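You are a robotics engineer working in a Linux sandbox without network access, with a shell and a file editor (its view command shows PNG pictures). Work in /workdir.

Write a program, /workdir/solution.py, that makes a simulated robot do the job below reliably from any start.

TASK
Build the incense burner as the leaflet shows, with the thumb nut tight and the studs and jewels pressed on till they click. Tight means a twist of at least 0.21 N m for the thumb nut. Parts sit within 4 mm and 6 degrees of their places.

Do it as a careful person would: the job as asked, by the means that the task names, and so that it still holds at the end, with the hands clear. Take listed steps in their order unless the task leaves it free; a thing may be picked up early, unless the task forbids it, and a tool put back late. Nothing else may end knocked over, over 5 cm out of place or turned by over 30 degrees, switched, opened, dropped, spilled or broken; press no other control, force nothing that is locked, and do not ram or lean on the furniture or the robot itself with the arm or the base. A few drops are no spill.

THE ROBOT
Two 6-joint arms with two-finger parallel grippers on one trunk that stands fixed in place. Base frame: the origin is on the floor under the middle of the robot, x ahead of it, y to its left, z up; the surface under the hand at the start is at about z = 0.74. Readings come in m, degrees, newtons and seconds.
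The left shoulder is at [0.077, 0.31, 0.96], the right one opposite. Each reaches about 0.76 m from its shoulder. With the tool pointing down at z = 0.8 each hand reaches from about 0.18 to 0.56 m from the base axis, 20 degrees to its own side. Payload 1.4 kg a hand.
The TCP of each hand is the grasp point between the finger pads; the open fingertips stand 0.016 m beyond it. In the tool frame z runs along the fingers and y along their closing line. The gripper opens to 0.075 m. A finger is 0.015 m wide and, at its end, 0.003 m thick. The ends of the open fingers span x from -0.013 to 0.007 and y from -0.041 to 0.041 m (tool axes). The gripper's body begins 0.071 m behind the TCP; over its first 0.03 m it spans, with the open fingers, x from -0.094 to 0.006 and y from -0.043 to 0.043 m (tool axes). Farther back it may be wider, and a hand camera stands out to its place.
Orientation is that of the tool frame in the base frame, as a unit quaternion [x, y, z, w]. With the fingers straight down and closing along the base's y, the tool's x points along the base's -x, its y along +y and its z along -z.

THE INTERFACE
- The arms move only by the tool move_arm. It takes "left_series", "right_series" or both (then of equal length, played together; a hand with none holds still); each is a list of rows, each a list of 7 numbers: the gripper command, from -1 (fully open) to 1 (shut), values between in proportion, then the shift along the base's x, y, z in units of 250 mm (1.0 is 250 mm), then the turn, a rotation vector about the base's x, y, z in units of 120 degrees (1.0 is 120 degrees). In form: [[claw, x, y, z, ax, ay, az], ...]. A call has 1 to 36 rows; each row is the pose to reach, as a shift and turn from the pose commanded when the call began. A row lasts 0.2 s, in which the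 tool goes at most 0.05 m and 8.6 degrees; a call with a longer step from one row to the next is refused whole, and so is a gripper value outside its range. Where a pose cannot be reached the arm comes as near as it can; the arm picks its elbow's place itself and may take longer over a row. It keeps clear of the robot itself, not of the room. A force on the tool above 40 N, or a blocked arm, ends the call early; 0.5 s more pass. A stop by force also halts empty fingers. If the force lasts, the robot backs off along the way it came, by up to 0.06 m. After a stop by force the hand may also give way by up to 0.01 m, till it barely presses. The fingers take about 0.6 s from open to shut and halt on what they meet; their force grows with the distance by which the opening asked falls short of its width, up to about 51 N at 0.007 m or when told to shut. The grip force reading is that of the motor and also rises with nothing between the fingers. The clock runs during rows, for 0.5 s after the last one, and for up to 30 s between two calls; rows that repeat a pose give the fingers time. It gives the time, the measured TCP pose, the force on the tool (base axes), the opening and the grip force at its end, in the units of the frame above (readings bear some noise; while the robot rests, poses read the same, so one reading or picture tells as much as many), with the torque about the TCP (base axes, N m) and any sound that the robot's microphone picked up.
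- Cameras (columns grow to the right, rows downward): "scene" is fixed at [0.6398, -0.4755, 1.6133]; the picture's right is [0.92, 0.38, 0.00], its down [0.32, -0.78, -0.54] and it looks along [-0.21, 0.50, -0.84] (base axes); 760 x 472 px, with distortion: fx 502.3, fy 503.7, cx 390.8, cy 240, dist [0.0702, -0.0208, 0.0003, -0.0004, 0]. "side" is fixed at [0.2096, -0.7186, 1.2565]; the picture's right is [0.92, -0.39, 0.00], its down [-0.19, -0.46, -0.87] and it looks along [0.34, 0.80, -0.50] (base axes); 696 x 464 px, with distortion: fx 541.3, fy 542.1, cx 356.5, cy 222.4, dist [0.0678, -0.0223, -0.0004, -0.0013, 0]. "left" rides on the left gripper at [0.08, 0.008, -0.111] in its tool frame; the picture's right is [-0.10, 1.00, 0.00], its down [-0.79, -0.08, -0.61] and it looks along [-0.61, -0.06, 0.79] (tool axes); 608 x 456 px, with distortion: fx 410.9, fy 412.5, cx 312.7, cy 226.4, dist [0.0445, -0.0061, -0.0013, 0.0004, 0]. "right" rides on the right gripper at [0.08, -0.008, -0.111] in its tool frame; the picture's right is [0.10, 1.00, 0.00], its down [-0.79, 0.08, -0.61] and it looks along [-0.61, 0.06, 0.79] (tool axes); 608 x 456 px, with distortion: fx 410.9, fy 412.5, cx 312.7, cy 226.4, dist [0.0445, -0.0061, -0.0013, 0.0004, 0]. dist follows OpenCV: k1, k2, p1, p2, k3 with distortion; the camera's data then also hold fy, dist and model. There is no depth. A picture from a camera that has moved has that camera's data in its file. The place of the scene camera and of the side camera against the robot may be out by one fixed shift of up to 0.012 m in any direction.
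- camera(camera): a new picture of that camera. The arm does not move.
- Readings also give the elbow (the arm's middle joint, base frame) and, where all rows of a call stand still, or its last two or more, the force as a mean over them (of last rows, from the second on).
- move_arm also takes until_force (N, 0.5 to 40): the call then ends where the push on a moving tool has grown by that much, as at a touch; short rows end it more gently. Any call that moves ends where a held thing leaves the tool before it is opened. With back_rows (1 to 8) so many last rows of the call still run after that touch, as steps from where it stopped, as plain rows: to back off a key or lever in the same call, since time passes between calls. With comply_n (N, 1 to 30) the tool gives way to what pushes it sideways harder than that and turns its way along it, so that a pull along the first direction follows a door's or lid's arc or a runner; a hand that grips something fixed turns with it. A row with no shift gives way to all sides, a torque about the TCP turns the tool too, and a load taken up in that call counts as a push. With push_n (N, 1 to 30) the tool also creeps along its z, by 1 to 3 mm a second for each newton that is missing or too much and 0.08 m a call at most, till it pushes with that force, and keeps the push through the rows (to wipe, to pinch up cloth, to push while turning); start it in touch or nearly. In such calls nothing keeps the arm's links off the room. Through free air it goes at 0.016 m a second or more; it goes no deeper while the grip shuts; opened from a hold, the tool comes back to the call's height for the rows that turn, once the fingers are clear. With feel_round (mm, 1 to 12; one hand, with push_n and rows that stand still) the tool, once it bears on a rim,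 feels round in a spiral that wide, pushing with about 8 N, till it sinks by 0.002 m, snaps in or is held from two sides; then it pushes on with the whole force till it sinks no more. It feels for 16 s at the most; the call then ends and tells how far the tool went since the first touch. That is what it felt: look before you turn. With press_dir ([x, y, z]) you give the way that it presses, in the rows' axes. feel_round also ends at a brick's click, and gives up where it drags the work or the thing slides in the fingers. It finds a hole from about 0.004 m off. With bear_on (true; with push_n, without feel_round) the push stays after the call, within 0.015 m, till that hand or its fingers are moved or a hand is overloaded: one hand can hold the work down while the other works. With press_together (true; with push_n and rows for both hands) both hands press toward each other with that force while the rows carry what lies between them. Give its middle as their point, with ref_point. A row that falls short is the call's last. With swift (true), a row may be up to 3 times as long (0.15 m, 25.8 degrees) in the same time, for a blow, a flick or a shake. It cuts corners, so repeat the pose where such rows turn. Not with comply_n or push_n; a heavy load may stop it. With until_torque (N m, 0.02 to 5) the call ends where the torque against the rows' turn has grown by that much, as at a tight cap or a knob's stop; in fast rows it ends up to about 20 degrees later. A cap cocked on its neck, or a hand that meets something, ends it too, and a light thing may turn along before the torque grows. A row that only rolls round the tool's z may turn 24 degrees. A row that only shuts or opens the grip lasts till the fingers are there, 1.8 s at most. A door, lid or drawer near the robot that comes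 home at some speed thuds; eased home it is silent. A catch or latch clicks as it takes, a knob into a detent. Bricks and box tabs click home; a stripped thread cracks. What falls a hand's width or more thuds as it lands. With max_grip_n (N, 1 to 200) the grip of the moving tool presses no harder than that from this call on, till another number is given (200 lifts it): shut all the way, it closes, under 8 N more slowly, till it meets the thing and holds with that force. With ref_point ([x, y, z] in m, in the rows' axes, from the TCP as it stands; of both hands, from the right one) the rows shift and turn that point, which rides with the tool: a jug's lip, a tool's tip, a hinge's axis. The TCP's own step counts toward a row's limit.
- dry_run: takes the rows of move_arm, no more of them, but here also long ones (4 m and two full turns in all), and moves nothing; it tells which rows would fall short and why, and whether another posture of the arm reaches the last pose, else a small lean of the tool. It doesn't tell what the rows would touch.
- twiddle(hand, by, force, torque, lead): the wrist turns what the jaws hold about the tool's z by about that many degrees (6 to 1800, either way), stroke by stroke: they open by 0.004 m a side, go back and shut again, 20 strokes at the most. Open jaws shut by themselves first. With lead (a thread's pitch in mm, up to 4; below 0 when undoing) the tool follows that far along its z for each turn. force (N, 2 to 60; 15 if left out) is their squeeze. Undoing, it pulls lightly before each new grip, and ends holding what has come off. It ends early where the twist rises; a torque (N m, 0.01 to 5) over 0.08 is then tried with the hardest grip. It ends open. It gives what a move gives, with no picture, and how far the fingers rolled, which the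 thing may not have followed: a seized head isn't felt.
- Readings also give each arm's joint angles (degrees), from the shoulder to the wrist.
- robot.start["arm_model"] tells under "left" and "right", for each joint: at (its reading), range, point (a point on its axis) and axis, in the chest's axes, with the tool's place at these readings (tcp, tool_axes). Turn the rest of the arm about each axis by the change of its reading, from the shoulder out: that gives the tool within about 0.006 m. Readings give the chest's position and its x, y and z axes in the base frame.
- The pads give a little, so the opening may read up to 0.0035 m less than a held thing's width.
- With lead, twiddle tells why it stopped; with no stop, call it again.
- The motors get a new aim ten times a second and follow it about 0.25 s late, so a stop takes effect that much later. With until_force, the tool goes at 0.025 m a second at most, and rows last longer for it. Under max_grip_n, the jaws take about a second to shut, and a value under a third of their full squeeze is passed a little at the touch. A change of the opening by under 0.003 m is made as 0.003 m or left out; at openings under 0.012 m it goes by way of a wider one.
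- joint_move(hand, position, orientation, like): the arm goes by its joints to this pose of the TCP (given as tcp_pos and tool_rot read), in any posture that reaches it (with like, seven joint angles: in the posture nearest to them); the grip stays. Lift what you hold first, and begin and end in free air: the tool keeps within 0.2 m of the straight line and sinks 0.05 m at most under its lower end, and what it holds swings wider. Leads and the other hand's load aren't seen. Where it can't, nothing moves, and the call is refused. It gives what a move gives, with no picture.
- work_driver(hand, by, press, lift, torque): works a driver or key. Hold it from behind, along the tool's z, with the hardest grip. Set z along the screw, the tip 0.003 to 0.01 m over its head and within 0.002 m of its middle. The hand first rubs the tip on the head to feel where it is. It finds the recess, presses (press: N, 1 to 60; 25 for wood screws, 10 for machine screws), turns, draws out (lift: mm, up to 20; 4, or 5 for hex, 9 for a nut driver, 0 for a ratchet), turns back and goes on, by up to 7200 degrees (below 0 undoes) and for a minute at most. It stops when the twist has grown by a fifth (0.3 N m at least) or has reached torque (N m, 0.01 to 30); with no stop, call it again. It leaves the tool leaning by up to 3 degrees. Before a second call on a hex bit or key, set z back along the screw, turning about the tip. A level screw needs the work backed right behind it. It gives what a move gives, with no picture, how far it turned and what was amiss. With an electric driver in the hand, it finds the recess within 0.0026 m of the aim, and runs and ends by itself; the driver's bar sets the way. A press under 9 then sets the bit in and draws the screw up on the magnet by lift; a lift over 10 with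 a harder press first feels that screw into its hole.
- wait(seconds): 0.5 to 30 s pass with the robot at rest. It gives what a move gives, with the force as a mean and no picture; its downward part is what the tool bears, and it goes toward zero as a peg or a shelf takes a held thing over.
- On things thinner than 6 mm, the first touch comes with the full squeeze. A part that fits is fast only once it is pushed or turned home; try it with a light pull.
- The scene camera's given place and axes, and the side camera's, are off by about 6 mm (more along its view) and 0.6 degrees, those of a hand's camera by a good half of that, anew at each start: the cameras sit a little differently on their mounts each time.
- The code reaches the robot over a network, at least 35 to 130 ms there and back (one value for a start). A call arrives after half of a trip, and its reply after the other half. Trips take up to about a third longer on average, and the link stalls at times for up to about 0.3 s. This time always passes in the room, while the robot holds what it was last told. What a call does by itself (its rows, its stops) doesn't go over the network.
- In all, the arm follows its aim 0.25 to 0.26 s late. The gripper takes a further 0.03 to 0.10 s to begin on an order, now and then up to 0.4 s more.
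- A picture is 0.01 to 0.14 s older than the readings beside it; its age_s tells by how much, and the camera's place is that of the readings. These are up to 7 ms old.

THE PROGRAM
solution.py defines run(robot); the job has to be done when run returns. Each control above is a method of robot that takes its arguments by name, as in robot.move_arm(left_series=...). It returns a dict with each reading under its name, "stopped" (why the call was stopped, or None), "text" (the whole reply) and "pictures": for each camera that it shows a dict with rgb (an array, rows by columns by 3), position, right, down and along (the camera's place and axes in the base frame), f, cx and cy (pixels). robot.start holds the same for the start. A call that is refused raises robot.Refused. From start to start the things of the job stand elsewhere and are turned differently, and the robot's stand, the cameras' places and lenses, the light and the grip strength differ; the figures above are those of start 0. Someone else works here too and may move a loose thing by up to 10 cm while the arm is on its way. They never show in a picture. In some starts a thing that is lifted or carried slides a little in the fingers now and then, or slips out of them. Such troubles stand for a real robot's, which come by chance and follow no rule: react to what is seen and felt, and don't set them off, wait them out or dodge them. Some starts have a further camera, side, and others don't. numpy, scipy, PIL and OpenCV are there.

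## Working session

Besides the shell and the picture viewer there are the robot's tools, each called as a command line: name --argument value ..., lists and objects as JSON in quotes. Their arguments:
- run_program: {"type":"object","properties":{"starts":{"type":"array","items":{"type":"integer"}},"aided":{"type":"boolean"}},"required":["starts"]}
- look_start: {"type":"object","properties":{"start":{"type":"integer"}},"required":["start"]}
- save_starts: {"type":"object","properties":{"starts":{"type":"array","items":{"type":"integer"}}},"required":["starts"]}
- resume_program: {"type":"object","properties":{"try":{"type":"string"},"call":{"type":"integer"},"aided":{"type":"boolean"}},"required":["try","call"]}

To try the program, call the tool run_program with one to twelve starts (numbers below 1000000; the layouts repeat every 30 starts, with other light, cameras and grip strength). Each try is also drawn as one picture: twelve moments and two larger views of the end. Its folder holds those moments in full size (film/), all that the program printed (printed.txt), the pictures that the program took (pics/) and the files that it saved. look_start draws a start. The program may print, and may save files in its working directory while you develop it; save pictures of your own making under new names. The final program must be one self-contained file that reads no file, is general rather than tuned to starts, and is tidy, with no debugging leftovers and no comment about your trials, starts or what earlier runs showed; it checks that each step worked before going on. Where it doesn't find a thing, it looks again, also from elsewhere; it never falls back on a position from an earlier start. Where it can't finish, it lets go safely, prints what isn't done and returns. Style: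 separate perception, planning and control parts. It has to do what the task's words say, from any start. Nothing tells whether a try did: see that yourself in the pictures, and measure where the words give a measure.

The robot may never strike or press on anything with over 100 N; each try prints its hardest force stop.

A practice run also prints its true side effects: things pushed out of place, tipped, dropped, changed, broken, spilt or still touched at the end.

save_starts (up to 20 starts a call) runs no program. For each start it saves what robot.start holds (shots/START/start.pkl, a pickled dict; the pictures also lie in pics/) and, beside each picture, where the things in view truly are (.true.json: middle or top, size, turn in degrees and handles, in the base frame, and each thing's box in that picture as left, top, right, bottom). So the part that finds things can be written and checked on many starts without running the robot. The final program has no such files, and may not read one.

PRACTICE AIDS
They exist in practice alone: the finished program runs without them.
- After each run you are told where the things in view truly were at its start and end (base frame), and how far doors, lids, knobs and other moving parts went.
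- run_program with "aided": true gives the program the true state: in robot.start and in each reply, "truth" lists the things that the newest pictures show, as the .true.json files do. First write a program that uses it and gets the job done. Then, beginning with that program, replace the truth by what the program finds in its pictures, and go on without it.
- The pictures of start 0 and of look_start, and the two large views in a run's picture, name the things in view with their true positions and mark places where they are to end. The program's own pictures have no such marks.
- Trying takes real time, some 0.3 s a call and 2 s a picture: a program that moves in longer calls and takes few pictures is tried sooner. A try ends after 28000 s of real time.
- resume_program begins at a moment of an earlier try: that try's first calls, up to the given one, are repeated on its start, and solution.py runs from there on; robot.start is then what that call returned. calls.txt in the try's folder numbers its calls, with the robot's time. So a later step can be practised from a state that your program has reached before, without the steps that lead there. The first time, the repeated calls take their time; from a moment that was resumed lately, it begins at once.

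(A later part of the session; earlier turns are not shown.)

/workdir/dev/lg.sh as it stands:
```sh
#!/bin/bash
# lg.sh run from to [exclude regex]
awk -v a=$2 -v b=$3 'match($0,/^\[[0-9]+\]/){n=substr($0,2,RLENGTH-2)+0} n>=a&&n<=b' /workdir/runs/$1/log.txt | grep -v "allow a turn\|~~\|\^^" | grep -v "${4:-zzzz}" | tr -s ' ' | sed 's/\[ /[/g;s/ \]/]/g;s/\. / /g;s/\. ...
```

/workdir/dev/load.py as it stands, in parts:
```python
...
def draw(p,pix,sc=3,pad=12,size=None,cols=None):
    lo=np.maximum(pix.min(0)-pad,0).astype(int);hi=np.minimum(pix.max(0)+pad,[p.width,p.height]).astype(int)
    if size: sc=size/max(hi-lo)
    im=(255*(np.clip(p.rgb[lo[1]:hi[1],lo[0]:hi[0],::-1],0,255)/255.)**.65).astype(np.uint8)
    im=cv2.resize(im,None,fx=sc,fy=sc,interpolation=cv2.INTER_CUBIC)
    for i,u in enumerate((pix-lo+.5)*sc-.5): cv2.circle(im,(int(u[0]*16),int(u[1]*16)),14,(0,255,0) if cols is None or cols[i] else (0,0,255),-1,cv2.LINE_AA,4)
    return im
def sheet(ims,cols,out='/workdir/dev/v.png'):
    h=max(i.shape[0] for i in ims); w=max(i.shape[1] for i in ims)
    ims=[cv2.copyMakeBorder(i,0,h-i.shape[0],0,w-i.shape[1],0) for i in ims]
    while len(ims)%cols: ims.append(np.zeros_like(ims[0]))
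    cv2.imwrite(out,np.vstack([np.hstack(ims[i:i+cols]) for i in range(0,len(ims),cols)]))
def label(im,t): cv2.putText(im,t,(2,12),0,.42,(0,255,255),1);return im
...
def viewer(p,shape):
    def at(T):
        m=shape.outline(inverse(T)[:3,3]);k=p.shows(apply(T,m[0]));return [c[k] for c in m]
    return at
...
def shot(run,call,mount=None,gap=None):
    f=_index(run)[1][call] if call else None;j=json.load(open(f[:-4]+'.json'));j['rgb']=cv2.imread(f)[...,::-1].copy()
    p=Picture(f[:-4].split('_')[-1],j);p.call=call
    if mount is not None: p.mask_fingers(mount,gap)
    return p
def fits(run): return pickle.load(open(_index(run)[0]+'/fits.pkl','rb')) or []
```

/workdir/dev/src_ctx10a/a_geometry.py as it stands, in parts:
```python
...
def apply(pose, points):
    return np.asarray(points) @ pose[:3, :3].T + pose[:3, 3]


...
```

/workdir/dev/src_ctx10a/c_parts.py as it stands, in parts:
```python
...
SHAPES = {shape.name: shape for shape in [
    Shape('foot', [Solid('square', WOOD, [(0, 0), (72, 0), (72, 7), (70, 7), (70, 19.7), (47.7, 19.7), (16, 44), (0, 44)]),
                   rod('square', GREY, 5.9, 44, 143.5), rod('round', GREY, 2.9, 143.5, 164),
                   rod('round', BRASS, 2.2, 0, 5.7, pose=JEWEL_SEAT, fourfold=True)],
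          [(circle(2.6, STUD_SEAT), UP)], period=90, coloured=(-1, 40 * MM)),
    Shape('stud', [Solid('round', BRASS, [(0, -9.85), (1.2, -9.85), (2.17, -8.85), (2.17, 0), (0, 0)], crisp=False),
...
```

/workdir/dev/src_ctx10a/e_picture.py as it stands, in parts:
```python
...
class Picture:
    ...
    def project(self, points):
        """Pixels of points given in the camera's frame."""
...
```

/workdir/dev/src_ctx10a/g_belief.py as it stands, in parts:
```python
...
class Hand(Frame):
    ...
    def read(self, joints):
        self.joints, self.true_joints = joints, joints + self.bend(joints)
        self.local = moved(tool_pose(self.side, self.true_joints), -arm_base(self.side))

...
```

```bash
cd /workdir && N=90 W=120 dev/lg.sh 036_start202 935 975 'nudge\|hover\|sink'; cat src/g_belief.py | sed -n 1,147p
```

```text
[935] fit left capital n198 sup 0.78 surprise 2.4 [0.2 -1.7 3.3 -0.5 -0.3 0.4]
[935] fit left foot n34 sup 0.84 surprise 1.0 [-0.1 0 0.4 -0.1 -0.1 -0.6]
[935] foot [370 40] 90.0 cap 0.3 capital [-0.2 -0.2 -0.7 0.3 0.1 0.3]
[935] ## SQUARED 0.3
[935] ## move body right cost -2.0 tilt 30 [631 -242 789] to [520 -60 740]
[938] fit right foot None
[938] fit right foot None
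[938] fit right body n167 sup 0.64 surprise 1.5 [-2.3 -2.2 0.9 -0 -0 -0.5]
[938] fit right body n167 sup 0.64 surprise 0.7 [-2.3 -2.1 0.9 0 -0.1 -0.5]
[940] fit right foot None
[940] fit right foot None
[940] fit right body n178 sup 0.62 surprise 1.7 [0.6 -0.3 0 0.2 0.2 0]
[940] fit right body n178 sup 0.62 surprise 0.8 [0.7 -0.3 -0.1 0.2 0.2 -0]
[943] gap r 0.0 -> 7.0 59.0
[944] fit right body n162 sup 0.61 surprise 0.5 [-0.2 0.2 -0.4 0.2 0.3 0.1]
[944] fit right body n162 sup 0.61 surprise 0.1 [-0.2 0.1 -0.4 0.1 0.3 0]
[946] fit right body n162 sup 0.59 surprise 0.5 [0.2 -0 -0.2 0 0 0.1]
[946] fit right body n163 sup 0.59 surprise 0.1 [0.2 0 -0.2 0 -0 0.1]
[946] ## lay body right [497 -29 827] lie 0
[948] fit right body n159 sup 0.30 surprise 3.1 [-1 -0.7 0.8 0.2 -0.1 0]
[948] fit right body n166 sup 0.53 surprise 1.0 [1.6 0.2 -5.1 0.5 -0.7 -0]
[950] fit right body n165 sup 0.54 surprise 0.6 [0.5 0.1 -0.6 -0 0 -0]
[950] fit right body n165 sup 0.54 surprise 0.4 [0.5 -0 -0.6 -0.1 0 -0]
[953] gap r 17.7 -> 18.0 0.1
[955] fit right foot None
[955] fit right foot None
[955] fit right body n145 sup 0.60 surprise 1.9 [2.8 3.2 -2.1 0.5 0.3 0.3]
[955] fit right body n145 sup 0.60 surprise 1.6 [2.9 3.2 -2.1 0.5 0.3 0.3]
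[955] ## move body right cost 0.5 tilt 20 [525 -58 789] to [370 39 869]
[957] fit right foot None
[957] fit right foot None
[957] fit right body n155 sup 0.59 surprise 2.0 [1.2 -2.1 0.9 -0.1 -0.3 -0.2]
[957] fit right body n155 sup 0.59 surprise 1.3 [1.2 -2 0.9 -0.1 -0.4 -0.3]
[959] fit right foot None
[959] fit right foot None
[959] fit right body n192 sup 0.60 surprise 0.9 [0.3 0.4 0 0.1 0 0]
[959] fit right body n192 sup 0.60 surprise 0.5 [0.4 0.4 -0 0.2 0 0.1]
[961] gap r 0.0 -> 7.0 59.1
[962] fit right body n182 sup 0.57 surprise 0.7 [0.2 0.3 -0.3 0.2 0.1 -0.1]
[962] fit right body n182 sup 0.57 surprise 0.5 [0.4 0.2 -0.4 0.1 0 -0.1]
[964] fit right body n181 sup 0.55 surprise 0.4 [0.2 -0 -0.2 0 0 0]
[964] fit right body n181 sup 0.55 surprise 0.2 [0.2 -0.1 -0.2 -0 -0 0]
[964] ## fit body right cost 0.3 tilt 20 [50 27 76 62 6 -41]
[967] fit right capital None
[967] fit right foot None
[967] fit right foot None
[968] fit scene capital None
[968] fit scene foot n21 sup 0.82 surprise 0.4 [0.7 1.2 -0 -0 -0 -0.1]
[968] fit scene body n13 sup 0.95 surprise 1.2 [-2.1 -2.3 -0.7 -0.1 0.1 -0.2]
[968] fit right body n182 sup 0.62 surprise 0.8 [-0 0 -0.3 -0 -0.1 0]
[968] fit right body n183 sup 0.62 surprise 0.3 [0.2 -0.2 -0.4 -0.2 -0.2 0.1]
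[968] look body AT [-6.7 -1.2 45.4 1.1 0.6 -0.3] F [0.7, 0.9, 1.6]
[970] fit right capital None
[970] fit right foot None
[970] fit right foot None
[971] fit scene capital None
[971] fit scene foot n24 sup 0.61 surprise 1.5 [-1.8 0.3 -0 -0 0 -0.6]
[971] fit scene foot n23 sup 0.83 surprise 1.1 [2 4.5 0 -0 0 3.4]
[971] fit scene body n23 sup 0.82 surprise 0.2 [-0.2 0.1 -0.1 -0 0 -0]
[971] fit right body n182 sup 0.63 surprise 0.6 [0 -0 -0.2 -0.1 -0 0]
[971] fit right body n182 sup 0.63 surprise 0.2 [0.1 -0.3 -0.2 -0.2 -0.1 0.1]
[971] look body AT [1.4 0.8 3.9 0.2 0.2 0.6] F [0.5, -0.3, -1.8]
# =============================================================================
# Perception: where everything is, as one Kalman filter over a tree of frames
# =============================================================================


class Frame:
    """Something with an uncertain pose in its parent's frame; the room has no frame of its own."""

    def __init__(self, parent, local):
        self.parent, self.local = parent, local

    @property
    def pose(self):
        return self.local if self.parent is None else self.parent.pose @ self.local

    def sensitivity(self):
        return np.eye(6)

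    def correct(self, change):
        self.local = twisted(self.local, change)

    def rides_on(self, frame):
        return self is frame or (self.parent is not None and self.parent.rides_on(frame))


class Thing(Frame):
    def __init__(self, shape, pose):
        super().__init__(None, pose)
        self.shape, self.name = shape, shape.name
        self.evidence = self.closest_look = 0.0

    @property
    def middle(self):
        return apply(self.pose, self.shape.centre)


class Hand(Frame):
    """The true tool frame: the joints' readings plus unknown offsets and the sag under gravity."""

    def __init__(self, side):
        super().__init__(Frame(None, shift(*arm_base(side))), np.eye(4))
        self.side, self.gap = side, FULL_GAP
        self.joints, self.offsets = np.zeros(6), np.zeros(6)

    def bend(self, joints):
        return self.offsets + JOINT_SAG * gravity_torques(self.side, joints)

    def read(self, joints):
        self.joints, self.true_joints = joints, joints + self.bend(joints)
        self.local = moved(tool_pose(self.side, self.true_joints), -arm_base(self.side))

    def sensitivity(self):
        return arm_jacobian(self.side, self.true_joints)

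    def correct(self, change):
        self.offsets = self.offsets + np.degrees(change)
        self.read(self.joints)

    @property
    def stand(self):
        """Carries the arm's model to where the arm truly stands."""
        return self.parent.local @ shift(*-arm_base(self.side))

    def pose_at(self, joints):
        return self.stand @ tool_pose(self.side, joints + self.bend(joints))

    def joints_for(self, pose, margin=0.0):
        """The readings at which the tool truly has this pose, or None if it is out of reach."""
        joints = solve_joints(self.side, inverse(self.stand) @ pose, -10)
        if joints is None or joint_margin(joints - self.offsets) < margin:
            return None
        return joints - self.bend(joints - self.offsets)

    def balls(self, joints=None, gap=None):
        joints = self.true_joints + (0 if joints is None else joints - self.joints)
        return carried(self.stand, arm_balls(self.side, joints, self.gap if gap is None else gap))


class Belief:
    def __init__(self):
        self.frames, self.covariance = [], np.zeros((0, 0))

    def _slot(self, frame):
        first = 6 * self.frames.index(frame)
        return slice(first, first + 6)

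    def add(self, frame, covariance):
        self.frames.append(frame)
        self.covariance = np.pad(self.covariance, (0, 6))
        self.loosen(frame, covariance)
        return frame

    def remove(self, frame):
        slot = self._slot(frame)
        self.covariance = np.delete(np.delete(self.covariance, slot, 0), slot, 1)
        self.frames.remove(frame)

    def loosen(self, frame, covariance):
        self.covariance[self._slot(frame), self._slot(frame)] += covariance

    def reset(self, frame, parent, local, covariance):
        self.remove(frame)
        frame.parent, frame.local = parent, local
        self.add(frame, covariance)

    def _jacobian(self, frame, point):
        """How the twist of a frame, taken about a point in the room's axes, depends on the state."""
        jacobian = np.zeros((6, len(self.covariance)))
        while frame is not None:
            axes = np.eye(3) if frame.parent is None else frame.parent.pose[:3, :3]
            jacobian[:, self._slot(frame)] = lever(point - frame.pose[:3, 3]) @ twist_axes(axes) @ frame.sensitivity()
            frame = frame.parent
        return jacobian

    def _relative(self, frame, base):
        pose, base_pose = frame.pose, np.eye(4) if base is None else base.pose
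        jacobian = self._jacobian(frame, pose[:3, 3]) - self._jacobian(base, pose[:3, 3])
        return inverse(base_pose) @ pose, twist_axes(base_pose[:3, :3].T) @ jacobian

    def expect(self, frame, base):
        """The pose of one frame in another, with its covariance."""
        pose, jacobian = self._relative(frame, base)
        return pose, jacobian @ self.covariance @ jacobian.T

    def observe(self, frame, base, pose, information, pull=0.0):
        """Takes in a measurement of one frame's pose in another."""
        applied = np.zeros(len(self.covariance))
        for _ in range(3):
            expected, jacobian = self._relative(frame, base)
            shared = self.covariance @ jacobian.T
            gain = shared @ np.linalg.inv(np.eye(6) + information @ jacobian @ shared)
            change = gain @ (information @ (twist_between(expected, pose) + jacobian @ applied) + pull)
            for each, step in zip(self.frames, (change - applied).reshape(-1, 6)):
                each.correct(step)
            applied = change
        self.covariance -= gain @ information @ shared.T
        self.covariance = (self.covariance + self.covariance.T) / 2

    def attach(self, frame, parent):
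        """Lets a frame ride on another one from now on, where it is."""
        local, jacobian = self._relative(frame, parent)
        slot = self._slot(frame)
        self.covariance[slot] = jacobian @ self.covariance
        self.covariance[:, slot] = self.covariance @ jacobian.T
        frame.parent, frame.local = parent, local
```

```bash
cd /workdir && N=150 W=110 dev/lg.sh 036_start202 972 1109 'nudge\|hover\|sink\|None\|fit right body\|rub\|bears_on'
```

```text
[981] fit right capital n15 sup 0.88 surprise 0.5 [-1.9 0.5 -0.4 0.1 0.3 -0.3]
[981] look body AT [3.3 1.7 0.7 1.1 -1.2 0.3] F [1.0, 1.1, 5.7]
[983] fit right capital n14 sup 0.90 surprise 0.0 [0 -0 0 -0 -0 -0]
[983] look body AT [2.9 0.7 7 0.2 -0.8 0.4] F [-1.0, -2.0, -0.9]
[989] fit right capital n12 sup 0.87 surprise 0.2 [-0.6 0.1 -0.2 0 0.1 -0.2]
[989] look body AT [1 1.3 -0.1 1 -0.8 0.1] F [2.3, 1.9, 6.4]
[993] fit scene foot n24 sup 0.77 surprise 3.0 [1.9 3.9 -0.1 -0 -0 2.6]
[993] fit scene body n21 sup 0.96 surprise 0.8 [-1.5 -0.2 -0.4 0.2 0.2 -0.4]
[993] look body AT [-0.9 -4.5 5.3 -0.1 -0.1 -0.7] F [-0.2, 0.9, -2.0]
[1001] fit right capital n14 sup 0.90 surprise 0.3 [-1 0.2 -0.2 0 0.1 -0.2]
[1001] look body AT [2.9 1.2 -0.1 1 -0.9 0.3] F [-0.1, 0.7, 6.0]
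[1003] fit right capital n12 sup 0.88 surprise 0.2 [0.1 -0.1 0 -0 -0 -0.2]
[1003] look body AT [1.5 -0.8 3.5 0 -0.1 0.4] F [-1.8, -2.2, -1.9]
[1009] fit right capital n13 sup 0.91 surprise 0.1 [0.3 -0.1 0.1 -0 -0 0]
[1009] look body AT [1.9 1 -0.1 0.5 -1.1 -0.4] F [0.1, 1.6, 6.1]
[1013] fit scene foot n14 sup 0.71 surprise 2.1 [-3.1 -1.9 -0 0 0 -1.6]
[1013] fit scene foot n14 sup 0.77 surprise 1.6 [0.4 8.6 0 -0 -0 0.6]
[1013] fit scene body n20 sup 0.96 surprise 0.2 [0.4 0.9 0.1 0.2 -0 -0]
[1013] look body AT [-0.1 4.4 6.2 0.2 0.4 0.4] F [0.1, -0.6, -1.1]
[1021] fit scene foot n30 sup 0.80 surprise 2.4 [1.6 1.9 -0.2 -0 -0 1.2]
[1021] fit scene body n26 sup 0.83 surprise 0.3 [0.5 -0.1 0 0 0 -0.3]
[1021] look body AT [-0.7 -2.3 -0 1 -0.9 -1.7] F [1.1, 0.6, 5.4]
[1025] fit scene foot n23 sup 0.52 surprise 2.5 [-1.5 -1.5 -0.1 0 -0 -1.1]
[1025] fit scene foot n20 sup 0.77 surprise 2.8 [11.4 7.1 0 -0 -0 6.5]
[1025] fit scene body n20 sup 0.96 surprise 0.3 [-0.5 0.9 -0 0.2 0.1 -0.1]
[1025] look body AT [-12.3 -4.9 5.9 0.2 0 -6.5] F [-2.5, -2.0, -2.3]
[1039] fit scene foot n40 sup 0.67 surprise 1.4 [-2.4 0.3 -0.1 -0 -0 1.3]
[1039] fit scene foot n42 sup 0.72 surprise 0.7 [-3.6 0.3 -0.1 -0 -0 1.1]
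[1039] look body AT [2.1 -1.1 -0 0.6 -0.5 -1.4] F [-1.0, 0.9, 5.7]
[1044] fit scene foot n35 sup 0.71 surprise 2.4 [0 1.6 -0.1 -0 -0 1.2]
[1044] fit scene foot n33 sup 0.74 surprise 0.5 [0.7 2.1 -0.1 -0 -0 1.8]
[1044] look body AT [0.9 -1.6 4.3 -0.1 0.2 -0.9] F [-0.3, -0.7, -1.6]
[1054] fit scene foot n37 sup 0.62 surprise 0.3 [0.2 0.2 -0.1 -0 -0 -0.2]
[1054] fit scene foot n37 sup 0.63 surprise 0.1 [0.3 0.3 -0.1 -0 -0 -0.2]
[1054] look body AT [-0 0.1 -0 0.4 -1 0.2] F [-0.3, 0.7, 7.0]
[1055] ## SETBACK the body does not find its way in
[1056] ## lay body right [375 -425 828] lie 0
[1064] gap r 17.7 -> 18.0 0.1
[1066] ## move body right cost 0.9 tilt 20 [361 -459 789] to [377 54 869]
[1072] gap r 0.0 -> 7.0 59.4
[1075] ## fit body right cost 0.7 tilt 20 [43 33 68 64 -8 32]
[1079] fit scene capital n78 sup 0.74 surprise 8.3 [13.3 3.4 0.5 -0.2 0.5 -0.4]
[1079] fit scene foot n164 sup 0.28 surprise 2.8 [0.3 -1.6 0.1 0 -0 1.5]
[1079] fit scene foot n204 sup 0.61 surprise 4.5 [-14 -14.8 0.1 0.1 -0.1 -10.9]
[1079] fit scene body n175 sup 0.88 surprise 1.1 [-3.3 2.3 0.5 0.2 0.1 0.1]
[1079] look body AT [1 10.4 44.2 -0.5 -1.1 11.2] F [-0.1, 0.1, 0.3]
[1082] fit right capital n18 sup 0.95 surprise 3.8 [-4.8 -0.4 -4.6 -0.2 0.7 2.4]
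[1082] look body AT [4.6 0 9.2 0.2 -0.7 -2.4] F [1.0, 2.6, -1.7]
[1093] fit right capital n19 sup 0.95 surprise 0.4 [-1.1 1 -0.1 0.2 0.2 0]
[1093] look body AT [1.5 0.5 5.1 1.1 -1.2 0.2] F [-0.6, -0.1, 9.9]
[1099] fit right capital n19 sup 0.93 surprise 0.4 [-0.7 1.1 0.2 0.2 0.1 0.3]
[1099] look body AT [-1.2 -2.1 4.4 -0.7 0.3 0.1] F [-3.3, -4.5, -3.7]
[1103] fit right capital n22 sup 0.86 surprise 0.3 [0.5 -0.6 0 0 -0 -0.1]
[1103] look body AT [-0.2 -0.5 -14.4 -0.1 -0.2 0] F [1.0, 1.0, -0.2]
[1105] fit right capital n22 sup 0.88 surprise 0.3 [-0.2 0.4 0.2 0.2 0.1 0.1]
[1105] look body AT [0.3 0 -15.2 -0.1 -0.4 -0] F [0.2, 0.5, 1.5]
[1107] gap r 15.7 -> 16.0 0.1
[1109] fit right capital n19 sup 0.67 surprise 0.9 [1.7 -1.7 -0.2 -0.2 -0.2 -0.8]
[1109] ## DONE body [0.4 0.2 0.2 -0.1 -0.6 1] cpu 126
[1109] ## move liner right cost 1.0 tilt 35 [585 -440 758] to [371 40 925]
```

```bash
cd /workdir && python dev/v.py 4 036s202:968_foot,971_foot,968_body,971_body && cp dev/v.png dev/v0.png && python - <<'E'
exec(open('/workdir/dev/load.py').read())
ims=[np.clip(shot('036_start202',c).rgb[...,::-1],0,255).astype(np.uint8) for c in (971,970)]
ims[1]=ims[1][::-1,::-1]
sheet(ims,2);a=cv2.imread('dev/v.png');b=cv2.imread('dev/v0.png');sheet([a,b],1)
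E
ls runs/036_start202/pics | head -8
```

```text
000_left.json
000_left.png
000_right.json
000_right.png
000_scene.json
000_scene.png
000_side.json
000_side.png
```

View /workdir/dev/v.png

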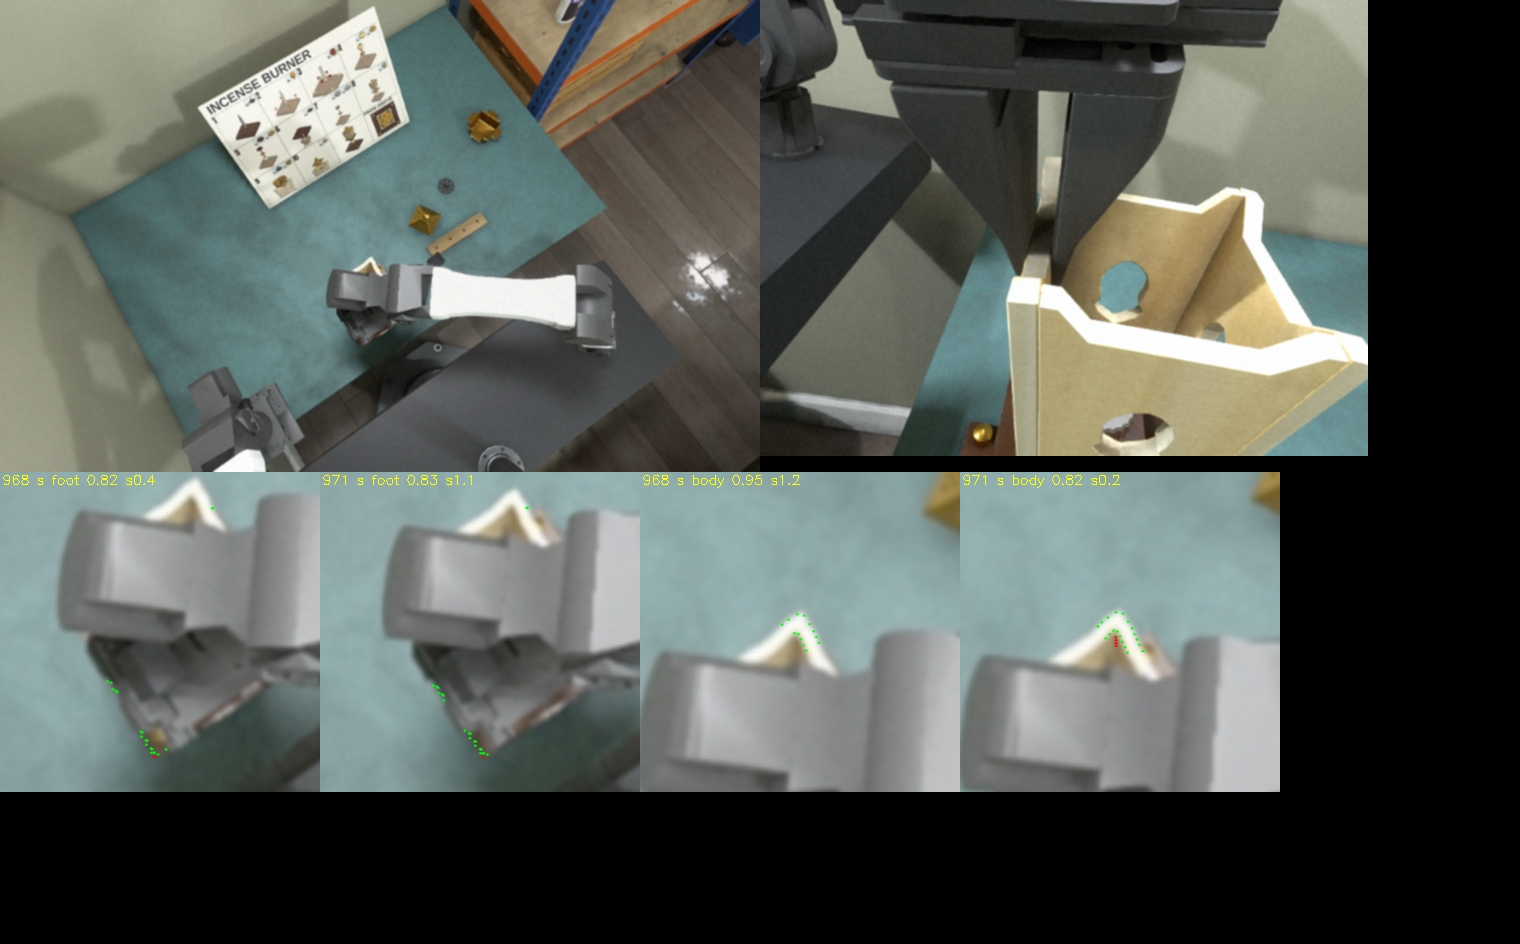

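```bash
cd /workdir && N=40 W=130 dev/lg.sh 036_start206 995 1018 'None'; cat > dev/t32.py <<'E'
exec(open('/workdir/dev/load.py').read())
ims=[]
for run in ('036_start206','036_start207','036_start210'):
    F=[x for x in fits(run) if x[2]=='lid'];calls=sorted({x[0] for x in F})
    for c in calls[-2:]:
        f=[x for x in F if x[0]==c][0];p=shot(run,c,f[5],f[6]);pix=[]
        m=viewer(p,SHAPES['lid'])(f[3]);pix=p.project(apply(f[3],m[0]))
        ims.append(label(draw(p,pix,size=520,pad=25)[::-1,::-1].copy(),run[-3:]+' '+str(c)))
sheet(ims[::2]+ims[1::2],3)
E
python dev/t32.py
```

```text
[996] fit right lid n160 sup 0.75 surprise 1.2 [0.8 -1.2 1.3 -0.4 -0.1 0]
[997] nudge r [0.3 2.7 25] -> [1.7 -0.4 1.1 0.4 -0.5 -0.5] F [-0.2, 0.3, 0.2]
[998] fit right lid n223 sup 0.69 surprise 1.1 [0.4 -0.4 0.2 -0.2 -0.2 -0.1]
[998] fit right lid n222 sup 0.70 surprise 1.0 [0.4 -0.4 0.2 -0.3 -0.2 -0.2]
[999] nudge r [1.6 -0.2 10.9] -> [-0.5 -0.7 -0 -0 0.1 -0.2] F [-0.1, -1.2, 0.7]
[1000] gap r 0.0 -> 16.5 55.8
[1001] fit right lid n214 sup 0.66 surprise 1.5 [-0 1.1 0 -0.1 -0.2 -0.2]
[1001] fit right lid n219 sup 0.67 surprise 1.1 [0 1.1 0.1 -0.2 -0.3 -0.2]
[1003] fit right lid n210 sup 0.60 surprise 0.8 [-0 0.3 0.2 0 0.1 0.1]
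[1003] fit right lid n224 sup 0.67 surprise 2.4 [-0.9 1.7 1.4 -0.6 -0.5 1]
[1003] ## fit lid right cost 0.0 tilt 25 [47 29 62 63 6 -9]
[1006] fit right body n52 sup 0.71 surprise 1.0 [-1.7 0.4 -0.1 -0 0 0.5]
[1006] fit right liner n107 sup 0.52 surprise 0.9 [-0.2 -0.1 0 0 0.1 -0.2]
[1006] fit right lid n221 sup 0.57 surprise 2.9 [-0.3 -1.2 0.5 0.1 -0 0.1]
[1006] fit right lid n224 sup 0.67 surprise 3.0 [-0.9 -2.4 1.9 0.7 -0.5 0.2]
[1006] look lid AT [-1.9 -2 20.9 0.4 0.4 -0.7] F [-1.0, -1.9, -2.2]
[1007] nudge r [2.2 -1.5 15.9] -> [1.3 0.6 -4.5 -0.5 0.5 -0] F [1.2, 1.2, 0.3]
[1008] nudge r [1.3 0.6 -4.5] -> [0.3 0.7 0.6 0 -0 0.2] F [1.0, 1.0, -0.5]
[1008] hover lid AT [0.8 -0.3 5.6 -0 -0 0.2] F [1.0, 1.0, -0.5]
[1009] fit right body n63 sup 0.68 surprise 0.9 [0.3 0.5 -0.1 0.1 -0.1 -0.2]
[1009] fit right liner n144 sup 0.66 surprise 0.8 [0 0.2 -0.2 -0 0 0]
[1009] fit right lid n212 sup 0.53 surprise 0.6 [0.1 -0 0.1 -0 -0.1 0.1]
[1009] fit right lid n224 sup 0.69 surprise 2.9 [-1.1 -2.3 2 0.8 -0.2 0.3]
[1009] look lid AT [0.7 -0.4 4.9 -0.2 -0.8 0.6] F [1.0, 1.0, -0.5]
[1010] nudge r [0.1 -0.1 10.4] -> [-0.6 -0.8 0.6 0.4 -0.2 0.1] F [2.8, 3.2, 0.2]
[1011] nudge r [-0.6 -0.8 0.6] -> [-1 -0.2 2 0.2 -0.2 0.2] F [-1.3, -0.5, -1.5]
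[1012] nudge r [-1 -0.2 2] -> [-0.5 -0.3 1.9 0.1 -0.2 0] F [-0.9, 0.5, -0.2]
[1013] nudge r [-0.5 -0.3 1.9] -> [-0.2 0.2 1.2 0.1 -0.2 0] F [-0.2, -1.3, -1.3]
[1014] nudge r [-0.2 0.2 1.2] -> [0.1 0.3 -0.5 -0.2 0.1 0] F [-1.4, -1.1, -0.9]
[1015] fit right body n82 sup 0.69 surprise 1.1 [0.5 -0 -0.5 0.1 0.1 -0.2]
[1015] fit right liner n127 sup 0.71 surprise 1.1 [0 -0.3 -0.1 0 0.1 -0.1]
[1015] fit right lid n213 sup 0.61 surprise 3.0 [-0.2 -0 1.2 -0.1 -0.1 0.1]
[1015] fit right lid n216 sup 0.63 surprise 0.9 [-0.2 0.2 1.4 0.3 -0.3 0.4]
[1015] look lid AT [0.4 0.7 -4.8 -0.1 0.3 0.3] F [-1.4, -1.1, -0.9]
[1016] gap r 25.4 -> 25.5 0.0
[1018] fit right body n73 sup 0.68 surprise 0.8 [0.4 -0.9 0.5 -0.2 -0.1 0.3]
[1018] fit right lid n151 sup 0.69 surprise 1.7 [0.1 1.2 0.5 0.6 -0.1 -0.3]
[1018] fit right liner n62 sup 0.81 surprise 0.8 [-0.2 0 -0.2 0 0 -0.3]
[1018] fit right lid n151 sup 0.69 surprise 0.8 [-0.1 -0.1 0.2 0.2 -0 0]
[1018] ## DONE lid [1.3 0.3 0.5 -0.1 -0.5 0.5] cpu 124
```

View /workdir/dev/v.png

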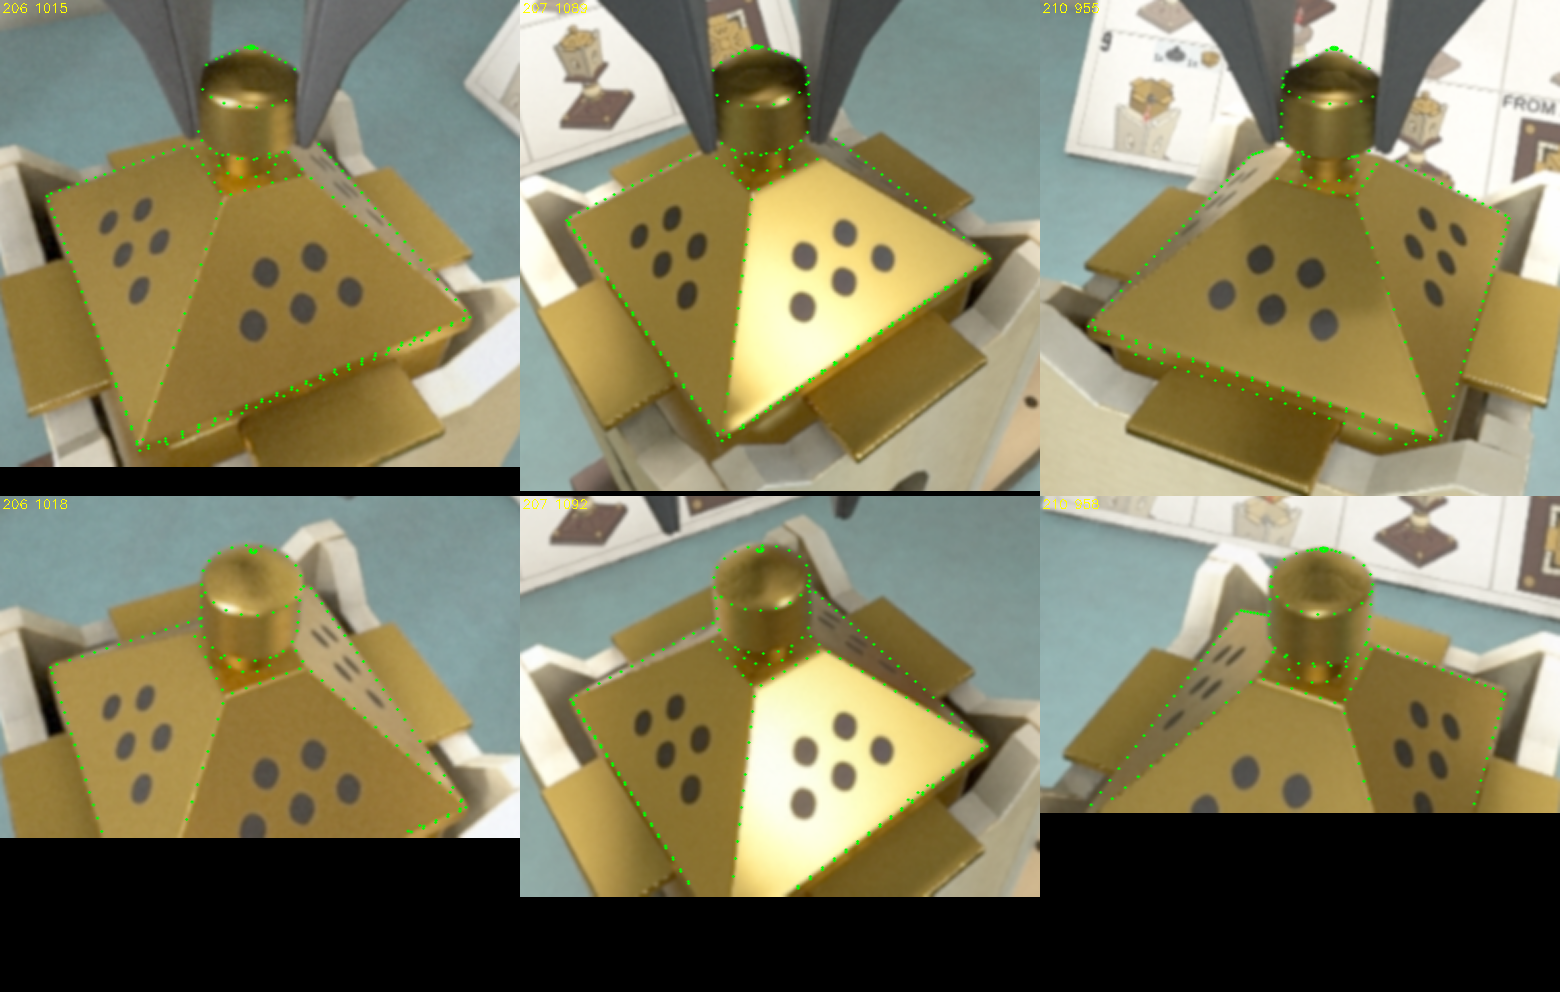

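```bash
cd /workdir && python - <<'E'
import json,glob
j=json.load(open(glob.glob('shots/0/**/*scene*.true.json',recursive=True)[0]))
T=j if isinstance(j,list) else j.get('things',j)
for t in T: print(t['name'],t.get('size'),t.get('centre'))
E
sed -n 1,200p src/b_shapes.py; grep -n "def fit_outline" -B3 -A75 src/e_picture.py
```

```text
burner foot [0.144, 0.144, 0.164] [0.5, 0.018, 0.822]
brass band [0.038, 0.036, 0.01] [0.386, 0.267, 0.745]
turned bead [0.048, 0.046, 0.032] [0.473, 0.218, 0.756]
brass band [0.038, 0.036, 0.01] [0.468, 0.153, 0.745]
flared neck [0.056, 0.053, 0.024] [0.617, 0.318, 0.752]
square capital [0.084, 0.084, 0.026] [0.562, 0.174, 0.753]
thick washer [0.026, 0.025, 0.006] [0.47, 0.327, 0.743]
burner body [0.087, 0.087, 0.1] [0.483, -0.287, 0.79]
brass liner [0.088, 0.088, 0.036] [0.687, -0.225, 0.758]
iron grate [0.042, 0.042, 0.021] [0.323, -0.145, 0.75]
pierced lid [0.061, 0.061, 0.053] [0.621, -0.117, 0.766]
thumb nut [0.029, 0.029, 0.015] [0.395, 0.191, 0.747]
brass corner stud [0.014, 0.014, 0.022] [0.463, -0.119, 0.749]
red jewel [0.016, 0.015, 0.012] [0.344, 0.075, 0.746]
brass corner stud [0.014, 0.014, 0.022] [0.629, -0.023, 0.749]
red jewel [0.016, 0.015, 0.012] [0.339, -0.205, 0.746]
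# =============================================================================
# The kit's shapes
# =============================================================================

TABLE, BRASS, WOOD, CREAM, RED, GREY = range(6)
QUARTERS = [turn_z(90 * k) for k in range(4)]


class Solid:
    """A round or square solid, given by its anticlockwise (radius, height) profile."""

    CELL = 0.25 * MM
    BORDER = 24

    def __init__(self, form, colour, profile, pose=None, fourfold=False, stretch=0.0, outlined=True, crisp=True):
        self.round = form == 'round'
        self.colour, self.fourfold, self.outlined, self.crisp = colour, fourfold, outlined, crisp
        self.profile = np.array(profile, float) * MM
        self.stretch = stretch * MM
        self.pose = np.eye(4) if pose is None else pose
        self.to_local = None if pose is None else inverse(pose)
        self.copies = [q @ self.pose for q in QUARTERS] if fourfold else [self.pose]
        side = unit(np.roll(self.profile, -1, 0) - self.profile)
        self.normals = np.stack([side[:, 1], -side[:, 0]], 1)
        self._tabulate_distance()

    def _tabulate_distance(self):
        self.floor = self.profile[:, 1].min() - self.BORDER * self.CELL
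        cells = (self.profile - [0, self.floor]) / self.CELL
        width, height = (cells.max(0) + self.BORDER).astype(int)
        inside = np.zeros((height, width), np.uint8)
        cv2.fillPoly(inside, [np.round(cells).astype(np.int32)], 1)
        depth, height_over = (cv2.distanceTransform(m, cv2.DIST_L2, 5) for m in (inside, 1 - inside))
        self.table = (height_over - np.maximum(depth - 1, 0)) * self.CELL

    def distance(self, points):
        """Signed distance of points from the surface, negative inside."""
        if self.fourfold:
            a, b = np.abs(points[..., 0]), np.abs(points[..., 1])
            points = np.stack([np.maximum(a, b), np.minimum(a, b), points[..., 2]], -1)
        if self.to_local is not None:
            points = apply(self.to_local, points)
        x, y = np.abs(points[..., 0]), np.abs(points[..., 1])
        radius = np.sqrt(x * x + y * y) if self.round else np.maximum(x, y - self.stretch)
        u, v = radius / self.CELL + 0.5, (points[..., 2] - self.floor) / self.CELL + 0.5
        cu = np.minimum(u, self.table.shape[1] - 1)
        cv = np.minimum(np.maximum(v, 0), self.table.shape[0] - 1)
        return self.table[cv.astype(int), cu.astype(int)] + np.sqrt((u - cu) ** 2 + (v - cv) ** 2) * self.CELL

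    def _ring(self, radius, height, spacing):
        """Points round the solid at one level, with outward directions."""
        if self.round:
            angle = np.linspace(0, 2 * math.pi, max(10, int(2 * math.pi * radius / spacing)), endpoint=False)
            outward = np.stack([np.cos(angle), np.sin(angle), 0 * angle], 1)
            return outward * radius + height * UP, outward
        points, tangents = along_polyline(self._corners(radius, height)[[0, 1, 2, 3, 0]], spacing)
        return points, np.cross(tangents, UP)

    def _corners(self, radius, height):
        signs = np.array([[1, 1, 1], [-1, 1, 1], [-1, -1, 1], [1, -1, 1]])
        return signs * [radius, radius + self.stretch, height]

    def creases(self, spacing):
        """Rows of (point, tangent, normal of one face, normal of the other face)."""
        rows = []
        for i, (radius, height) in enumerate(self.profile):
            before, after = self.normals[i - 1], self.normals[i]
            if radius > 0:
                points, outward = self._ring(radius, height, spacing)
                faces = [outward * n[0] + UP * n[1] for n in (before, after)]
                rows.append(np.stack([points, np.cross(UP, outward), *faces], 1))
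            following = self.profile[(i + 1) % len(self.profile)]
            if not self.round and radius > 0 and abs(after[0]) > 0.1:
                for k in range(4):
                    ends = [self._corners(*level)[k] for level in ((radius, height), following)]
                    points, tangents = along_polyline(ends, spacing)
                    faces = [np.tile(QUARTERS[j % 4][:3, 0] * after[0] + UP * after[1], (len(points), 1))
                             for j in (k, k + 1)]
                    rows.append(np.stack([points, tangents, *faces], 1))
        rows = np.concatenate(rows)
        return np.concatenate([rows @ c[:3, :3].T + np.outer([1, 0, 0, 0], c[:3, 3]) for c in self.copies])

    def limbs(self, eye, spacing):
        """Lines along which a round solid curves away from the eye: (points, tangents, normals)."""
        found = []
        for copy in self.copies if self.round else ():
            e = (eye - copy[:3, 3]) @ copy[:3, :3]
            reach, toward = math.hypot(e[0], e[1]) + 1e-9, math.atan2(e[1], e[0])
            for a, b, n in zip(self.profile, np.roll(self.profile, -1, 0), self.normals):
                cosine = (a[0] - n[1] * (e[2] - a[1]) / n[0]) / reach if n[0] > 0.1 else 1
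                for sign in (-1, 1) if abs(cosine) < 1 else ():
                    angle = toward + sign * math.acos(cosine)
                    outward = copy[:3, 0] * math.cos(angle) + copy[:3, 1] * math.sin(angle)
                    ends = [copy[:3, 3] + outward * r + copy[:3, 2] * z for r, z in (a, b)]
                    points, tangents = along_polyline(ends, spacing)
                    found.append((points, tangents, np.tile(outward * n[0] + copy[:3, 2] * n[1], (len(points), 1))))
        return found


def rod(form, colour, radius, bottom, top, bore=0.0, **options):
    return Solid(form, colour, [(bore, bottom), (radius, bottom), (radius, top), (bore, top)], **options)


def bored(colour, bore, outside, chamfer=1.3):
    top = outside[-1][1]
    inside = [(bore + chamfer, top), (bore, top - chamfer), (bore, chamfer), (bore + chamfer, 0)]
    return Solid('round', colour, outside + inside)


def at_mm(x, y, z):
    return shift(x * MM, y * MM, z * MM)


def circle(radius, pose):
    angle = np.linspace(0, 2 * math.pi, 13)
    return apply(pose, np.stack([np.cos(angle), np.sin(angle), 0 * angle], 1) * radius * MM / math.cos(math.pi / 12))


class Shape:
    """A kind of part: solids, and marks (polyline, normal) that repeat on all four sides.

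    `period` is the turn after which it looks the same (0: round); `coloured` is
    the range of heights in which it shows its main material.
    """

    def __init__(self, name, solids, marks=(), period=0, edges_below=1.0, coloured=(-1.0, 1.0)):
        self.name, self.solids, self.period = name, solids, period
        rows = [s.creases(3 * MM)[:, 0] for s in solids]
        cloud = np.concatenate(rows)
        self.low, self.high = cloud.min(0), cloud.max(0)
        self.centre = np.array([0, 0, (self.low[2] + self.high[2]) / 2])
        self.size = np.linalg.norm(cloud - self.centre, axis=1).max()
        self.radius = np.linalg.norm(cloud[:, :2], axis=1).max()
        cell = min(max(self.size / 4, 4 * MM), 14 * MM)
        self.cloud = cloud[np.unique(np.round(cloud / cell), axis=0, return_index=True)[1]]
        plain = cloud[(cloud[:, 2] > coloured[0]) & (cloud[:, 2] < coloured[1])]
        directions = np.array([(turn_z(a) @ turn_y(b))[:3, 2] for a in range(15, 360, 30) for b in (15, 70, 110, 165)])
        self.bulk, *self.hulls = (c[np.unique((c @ directions.T).argmax(0))] for c in [plain] + rows)
        self.spacing = self.size / 18
        creases = [(s.creases(self._spacing_on(s)), s.crisp) for s in solids if s.outlined]
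        rows = [edges for edges, _ in creases]
        sharp = [crisp & (np.einsum('ij,ij->i', e[:, 2], e[:, 3]) < math.cos(math.radians(36))) for e, crisp in creases]
        low = np.concatenate(rows)[:, 0, 2] < edges_below
        rows, self.sharp = [np.concatenate(rows)[low]], np.concatenate(sharp)[low]
        for (line, normal), q in itertools.product(marks, QUARTERS):
            points, tangents = along_polyline(apply(q, line), self.spacing)
            facing = np.tile(q[:3, :3] @ normal, (len(points), 1))
            rows.append(np.stack([points, tangents, facing, facing], 1))
        self.edges = np.concatenate(rows)
        self.sharp = np.concatenate([self.sharp, np.ones(len(self.edges) - len(self.sharp), bool)])

    def _spacing_on(self, solid):
        return min(self.spacing, max(2 * MM, solid.profile[:, 0].max() / 2))

    def distance(self, points):
        return np.minimum.reduce([s.distance(points) for s in self.solids])

    def alike(self, pose, other):
        """Of the poses in which the shape looks the same as in `pose`, the one nearest to `other`."""
        between = pose[:3, :3].T @ other[:3, :3]
        spin = heading([between[0, 0] + between[1, 1], between[1, 0] - between[0, 1]])
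        return pose @ turn_z(spin - wrap(spin, self.period) if self.period else spin)

    def first_hit(self, origins, directions, lengths):
        """How far rays go before they enter the shape; infinity for those that do not."""
        toward = self.centre - origins
        middle = np.einsum('ij,ij->i', toward, directions)
        half = np.sqrt(np.maximum(self.size ** 2 - np.einsum('ij,ij->i', toward, toward) + middle ** 2, 0))
        travelled, end = np.maximum(middle - half, 0), np.minimum(middle + half, lengths)
        hit = np.full(len(origins), np.inf)
        live = np.flatnonzero(travelled < end)
        stride = np.arange(6) * min(max(self.size / 60, 0.4 * MM), 1.5 * MM)
        while len(live):
            reach = travelled[live, None] + stride
            gap = self.distance(origins[live, None] + directions[live, None] * reach[..., None])
            inside = gap < -0.1 * MM
            entered = inside.any(1)
            hit[live[entered]] = reach[entered, inside[entered].argmax(1)]
            travelled[live] = reach[:, -1] + np.maximum(gap[:, -1], stride[1])
            live = live[~entered & (travelled[live] < end[live])]
        return hit

    def hides(self, eye, points):
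        sight = eye - points
        length = np.linalg.norm(sight, axis=1)
        return np.isfinite(self.first_hit(points, sight / length[:, None], length))

    def outline(self, eye):
        """The edges seen from `eye`: points, tangents and, on silhouettes, outward normals."""
        points, tangents, first, second = self.edges.transpose(1, 0, 2)
        sight = unit(eye - points)
        a, b = np.einsum('ij,ij->i', sight, first), np.einsum('ij,ij->i', sight, second)
        silhouette = (a > 0) != (b > 0)
        keep = silhouette | (self.sharp & (np.minimum(a, b) > 0.15))
        pieces = [(points[keep], tangents[keep], (unit(first + second) * silhouette[:, None])[keep])]
        for solid in self.solids:
            pieces += solid.limbs(eye, self._spacing_on(solid)) if solid.outlined else []
        points, tangents, outward = (np.concatenate(column) for column in zip(*pieces))
        seen = ~self.hides(eye, points + outward * 0.3 * MM + unit(eye - points) * 0.5 * MM)
        return points[seen], tangents[seen], outward[seen]
220-    return found
221-
222-
223:def fit_outline(picture, outline_at, pose, covariance, rounds=3):
224-    """The best fit of a model near a prior pose, or None if too little of it is in view."""
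225-    best, centre, region = None, pose, covariance
226-    for _ in range(rounds):
227-        model = outline_at(centre)
228-        starts = search_outline(picture, model, centre, region) if len(model[0]) >= 12 else []
229-        fits = [Fit(picture, outline_at, start, pose, covariance) for start in starts]
230-        fit = max((f for f in fits if f.support > 0), key=lambda f: f.merit, default=None)
231-        if fit is None or (best is not None and fit.merit < best.merit + 0.015):
232-            break
233-        best, centre = fit, fit.pose
234-        slopes = fit.outline.jacobian[:, :6]
235-        region = np.linalg.inv(np.linalg.inv(covariance) + slopes.T @ slopes / len(slopes) / 1.2 ** 2)
236-    return best
237-
238-
239-def find_mount(shots, nominal):
240-    """A hand camera's place in the tool's frame, from pictures of the fingers at known gaps."""
241-    def finger_edges(gap):
242-        corners = FINGER_OUTLINE[0 if gap > 0.05 else 2:] + [0, gap / 2, 0]
243-        lines = [along_polyline(corners * [1, sign, 1], 2.8 * MM) for sign in (-1, 1)]
244-        points, tangents = (np.concatenate(column) for column in zip(*lines))
245-        return lambda pose: (points, tangents, 0 * points)
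246-
247-    pose = inverse(nominal)
248-    covariance = lever(pose[:3, 3]) @ np.diag(spread([3, 2.5, 4], 0.25) ** 2) @ lever(pose[:3, 3]).T
249-    for picture, gap in shots:
250-        fit = fit_outline(picture, finger_edges(gap), pose, covariance)
251-        if fit is not None and fit.support > 0.45:
252-            pose, covariance = fit.pose, np.linalg.inv(np.linalg.inv(covariance) + fit.information)
253-    return inverse(pose)
254-
255-
```

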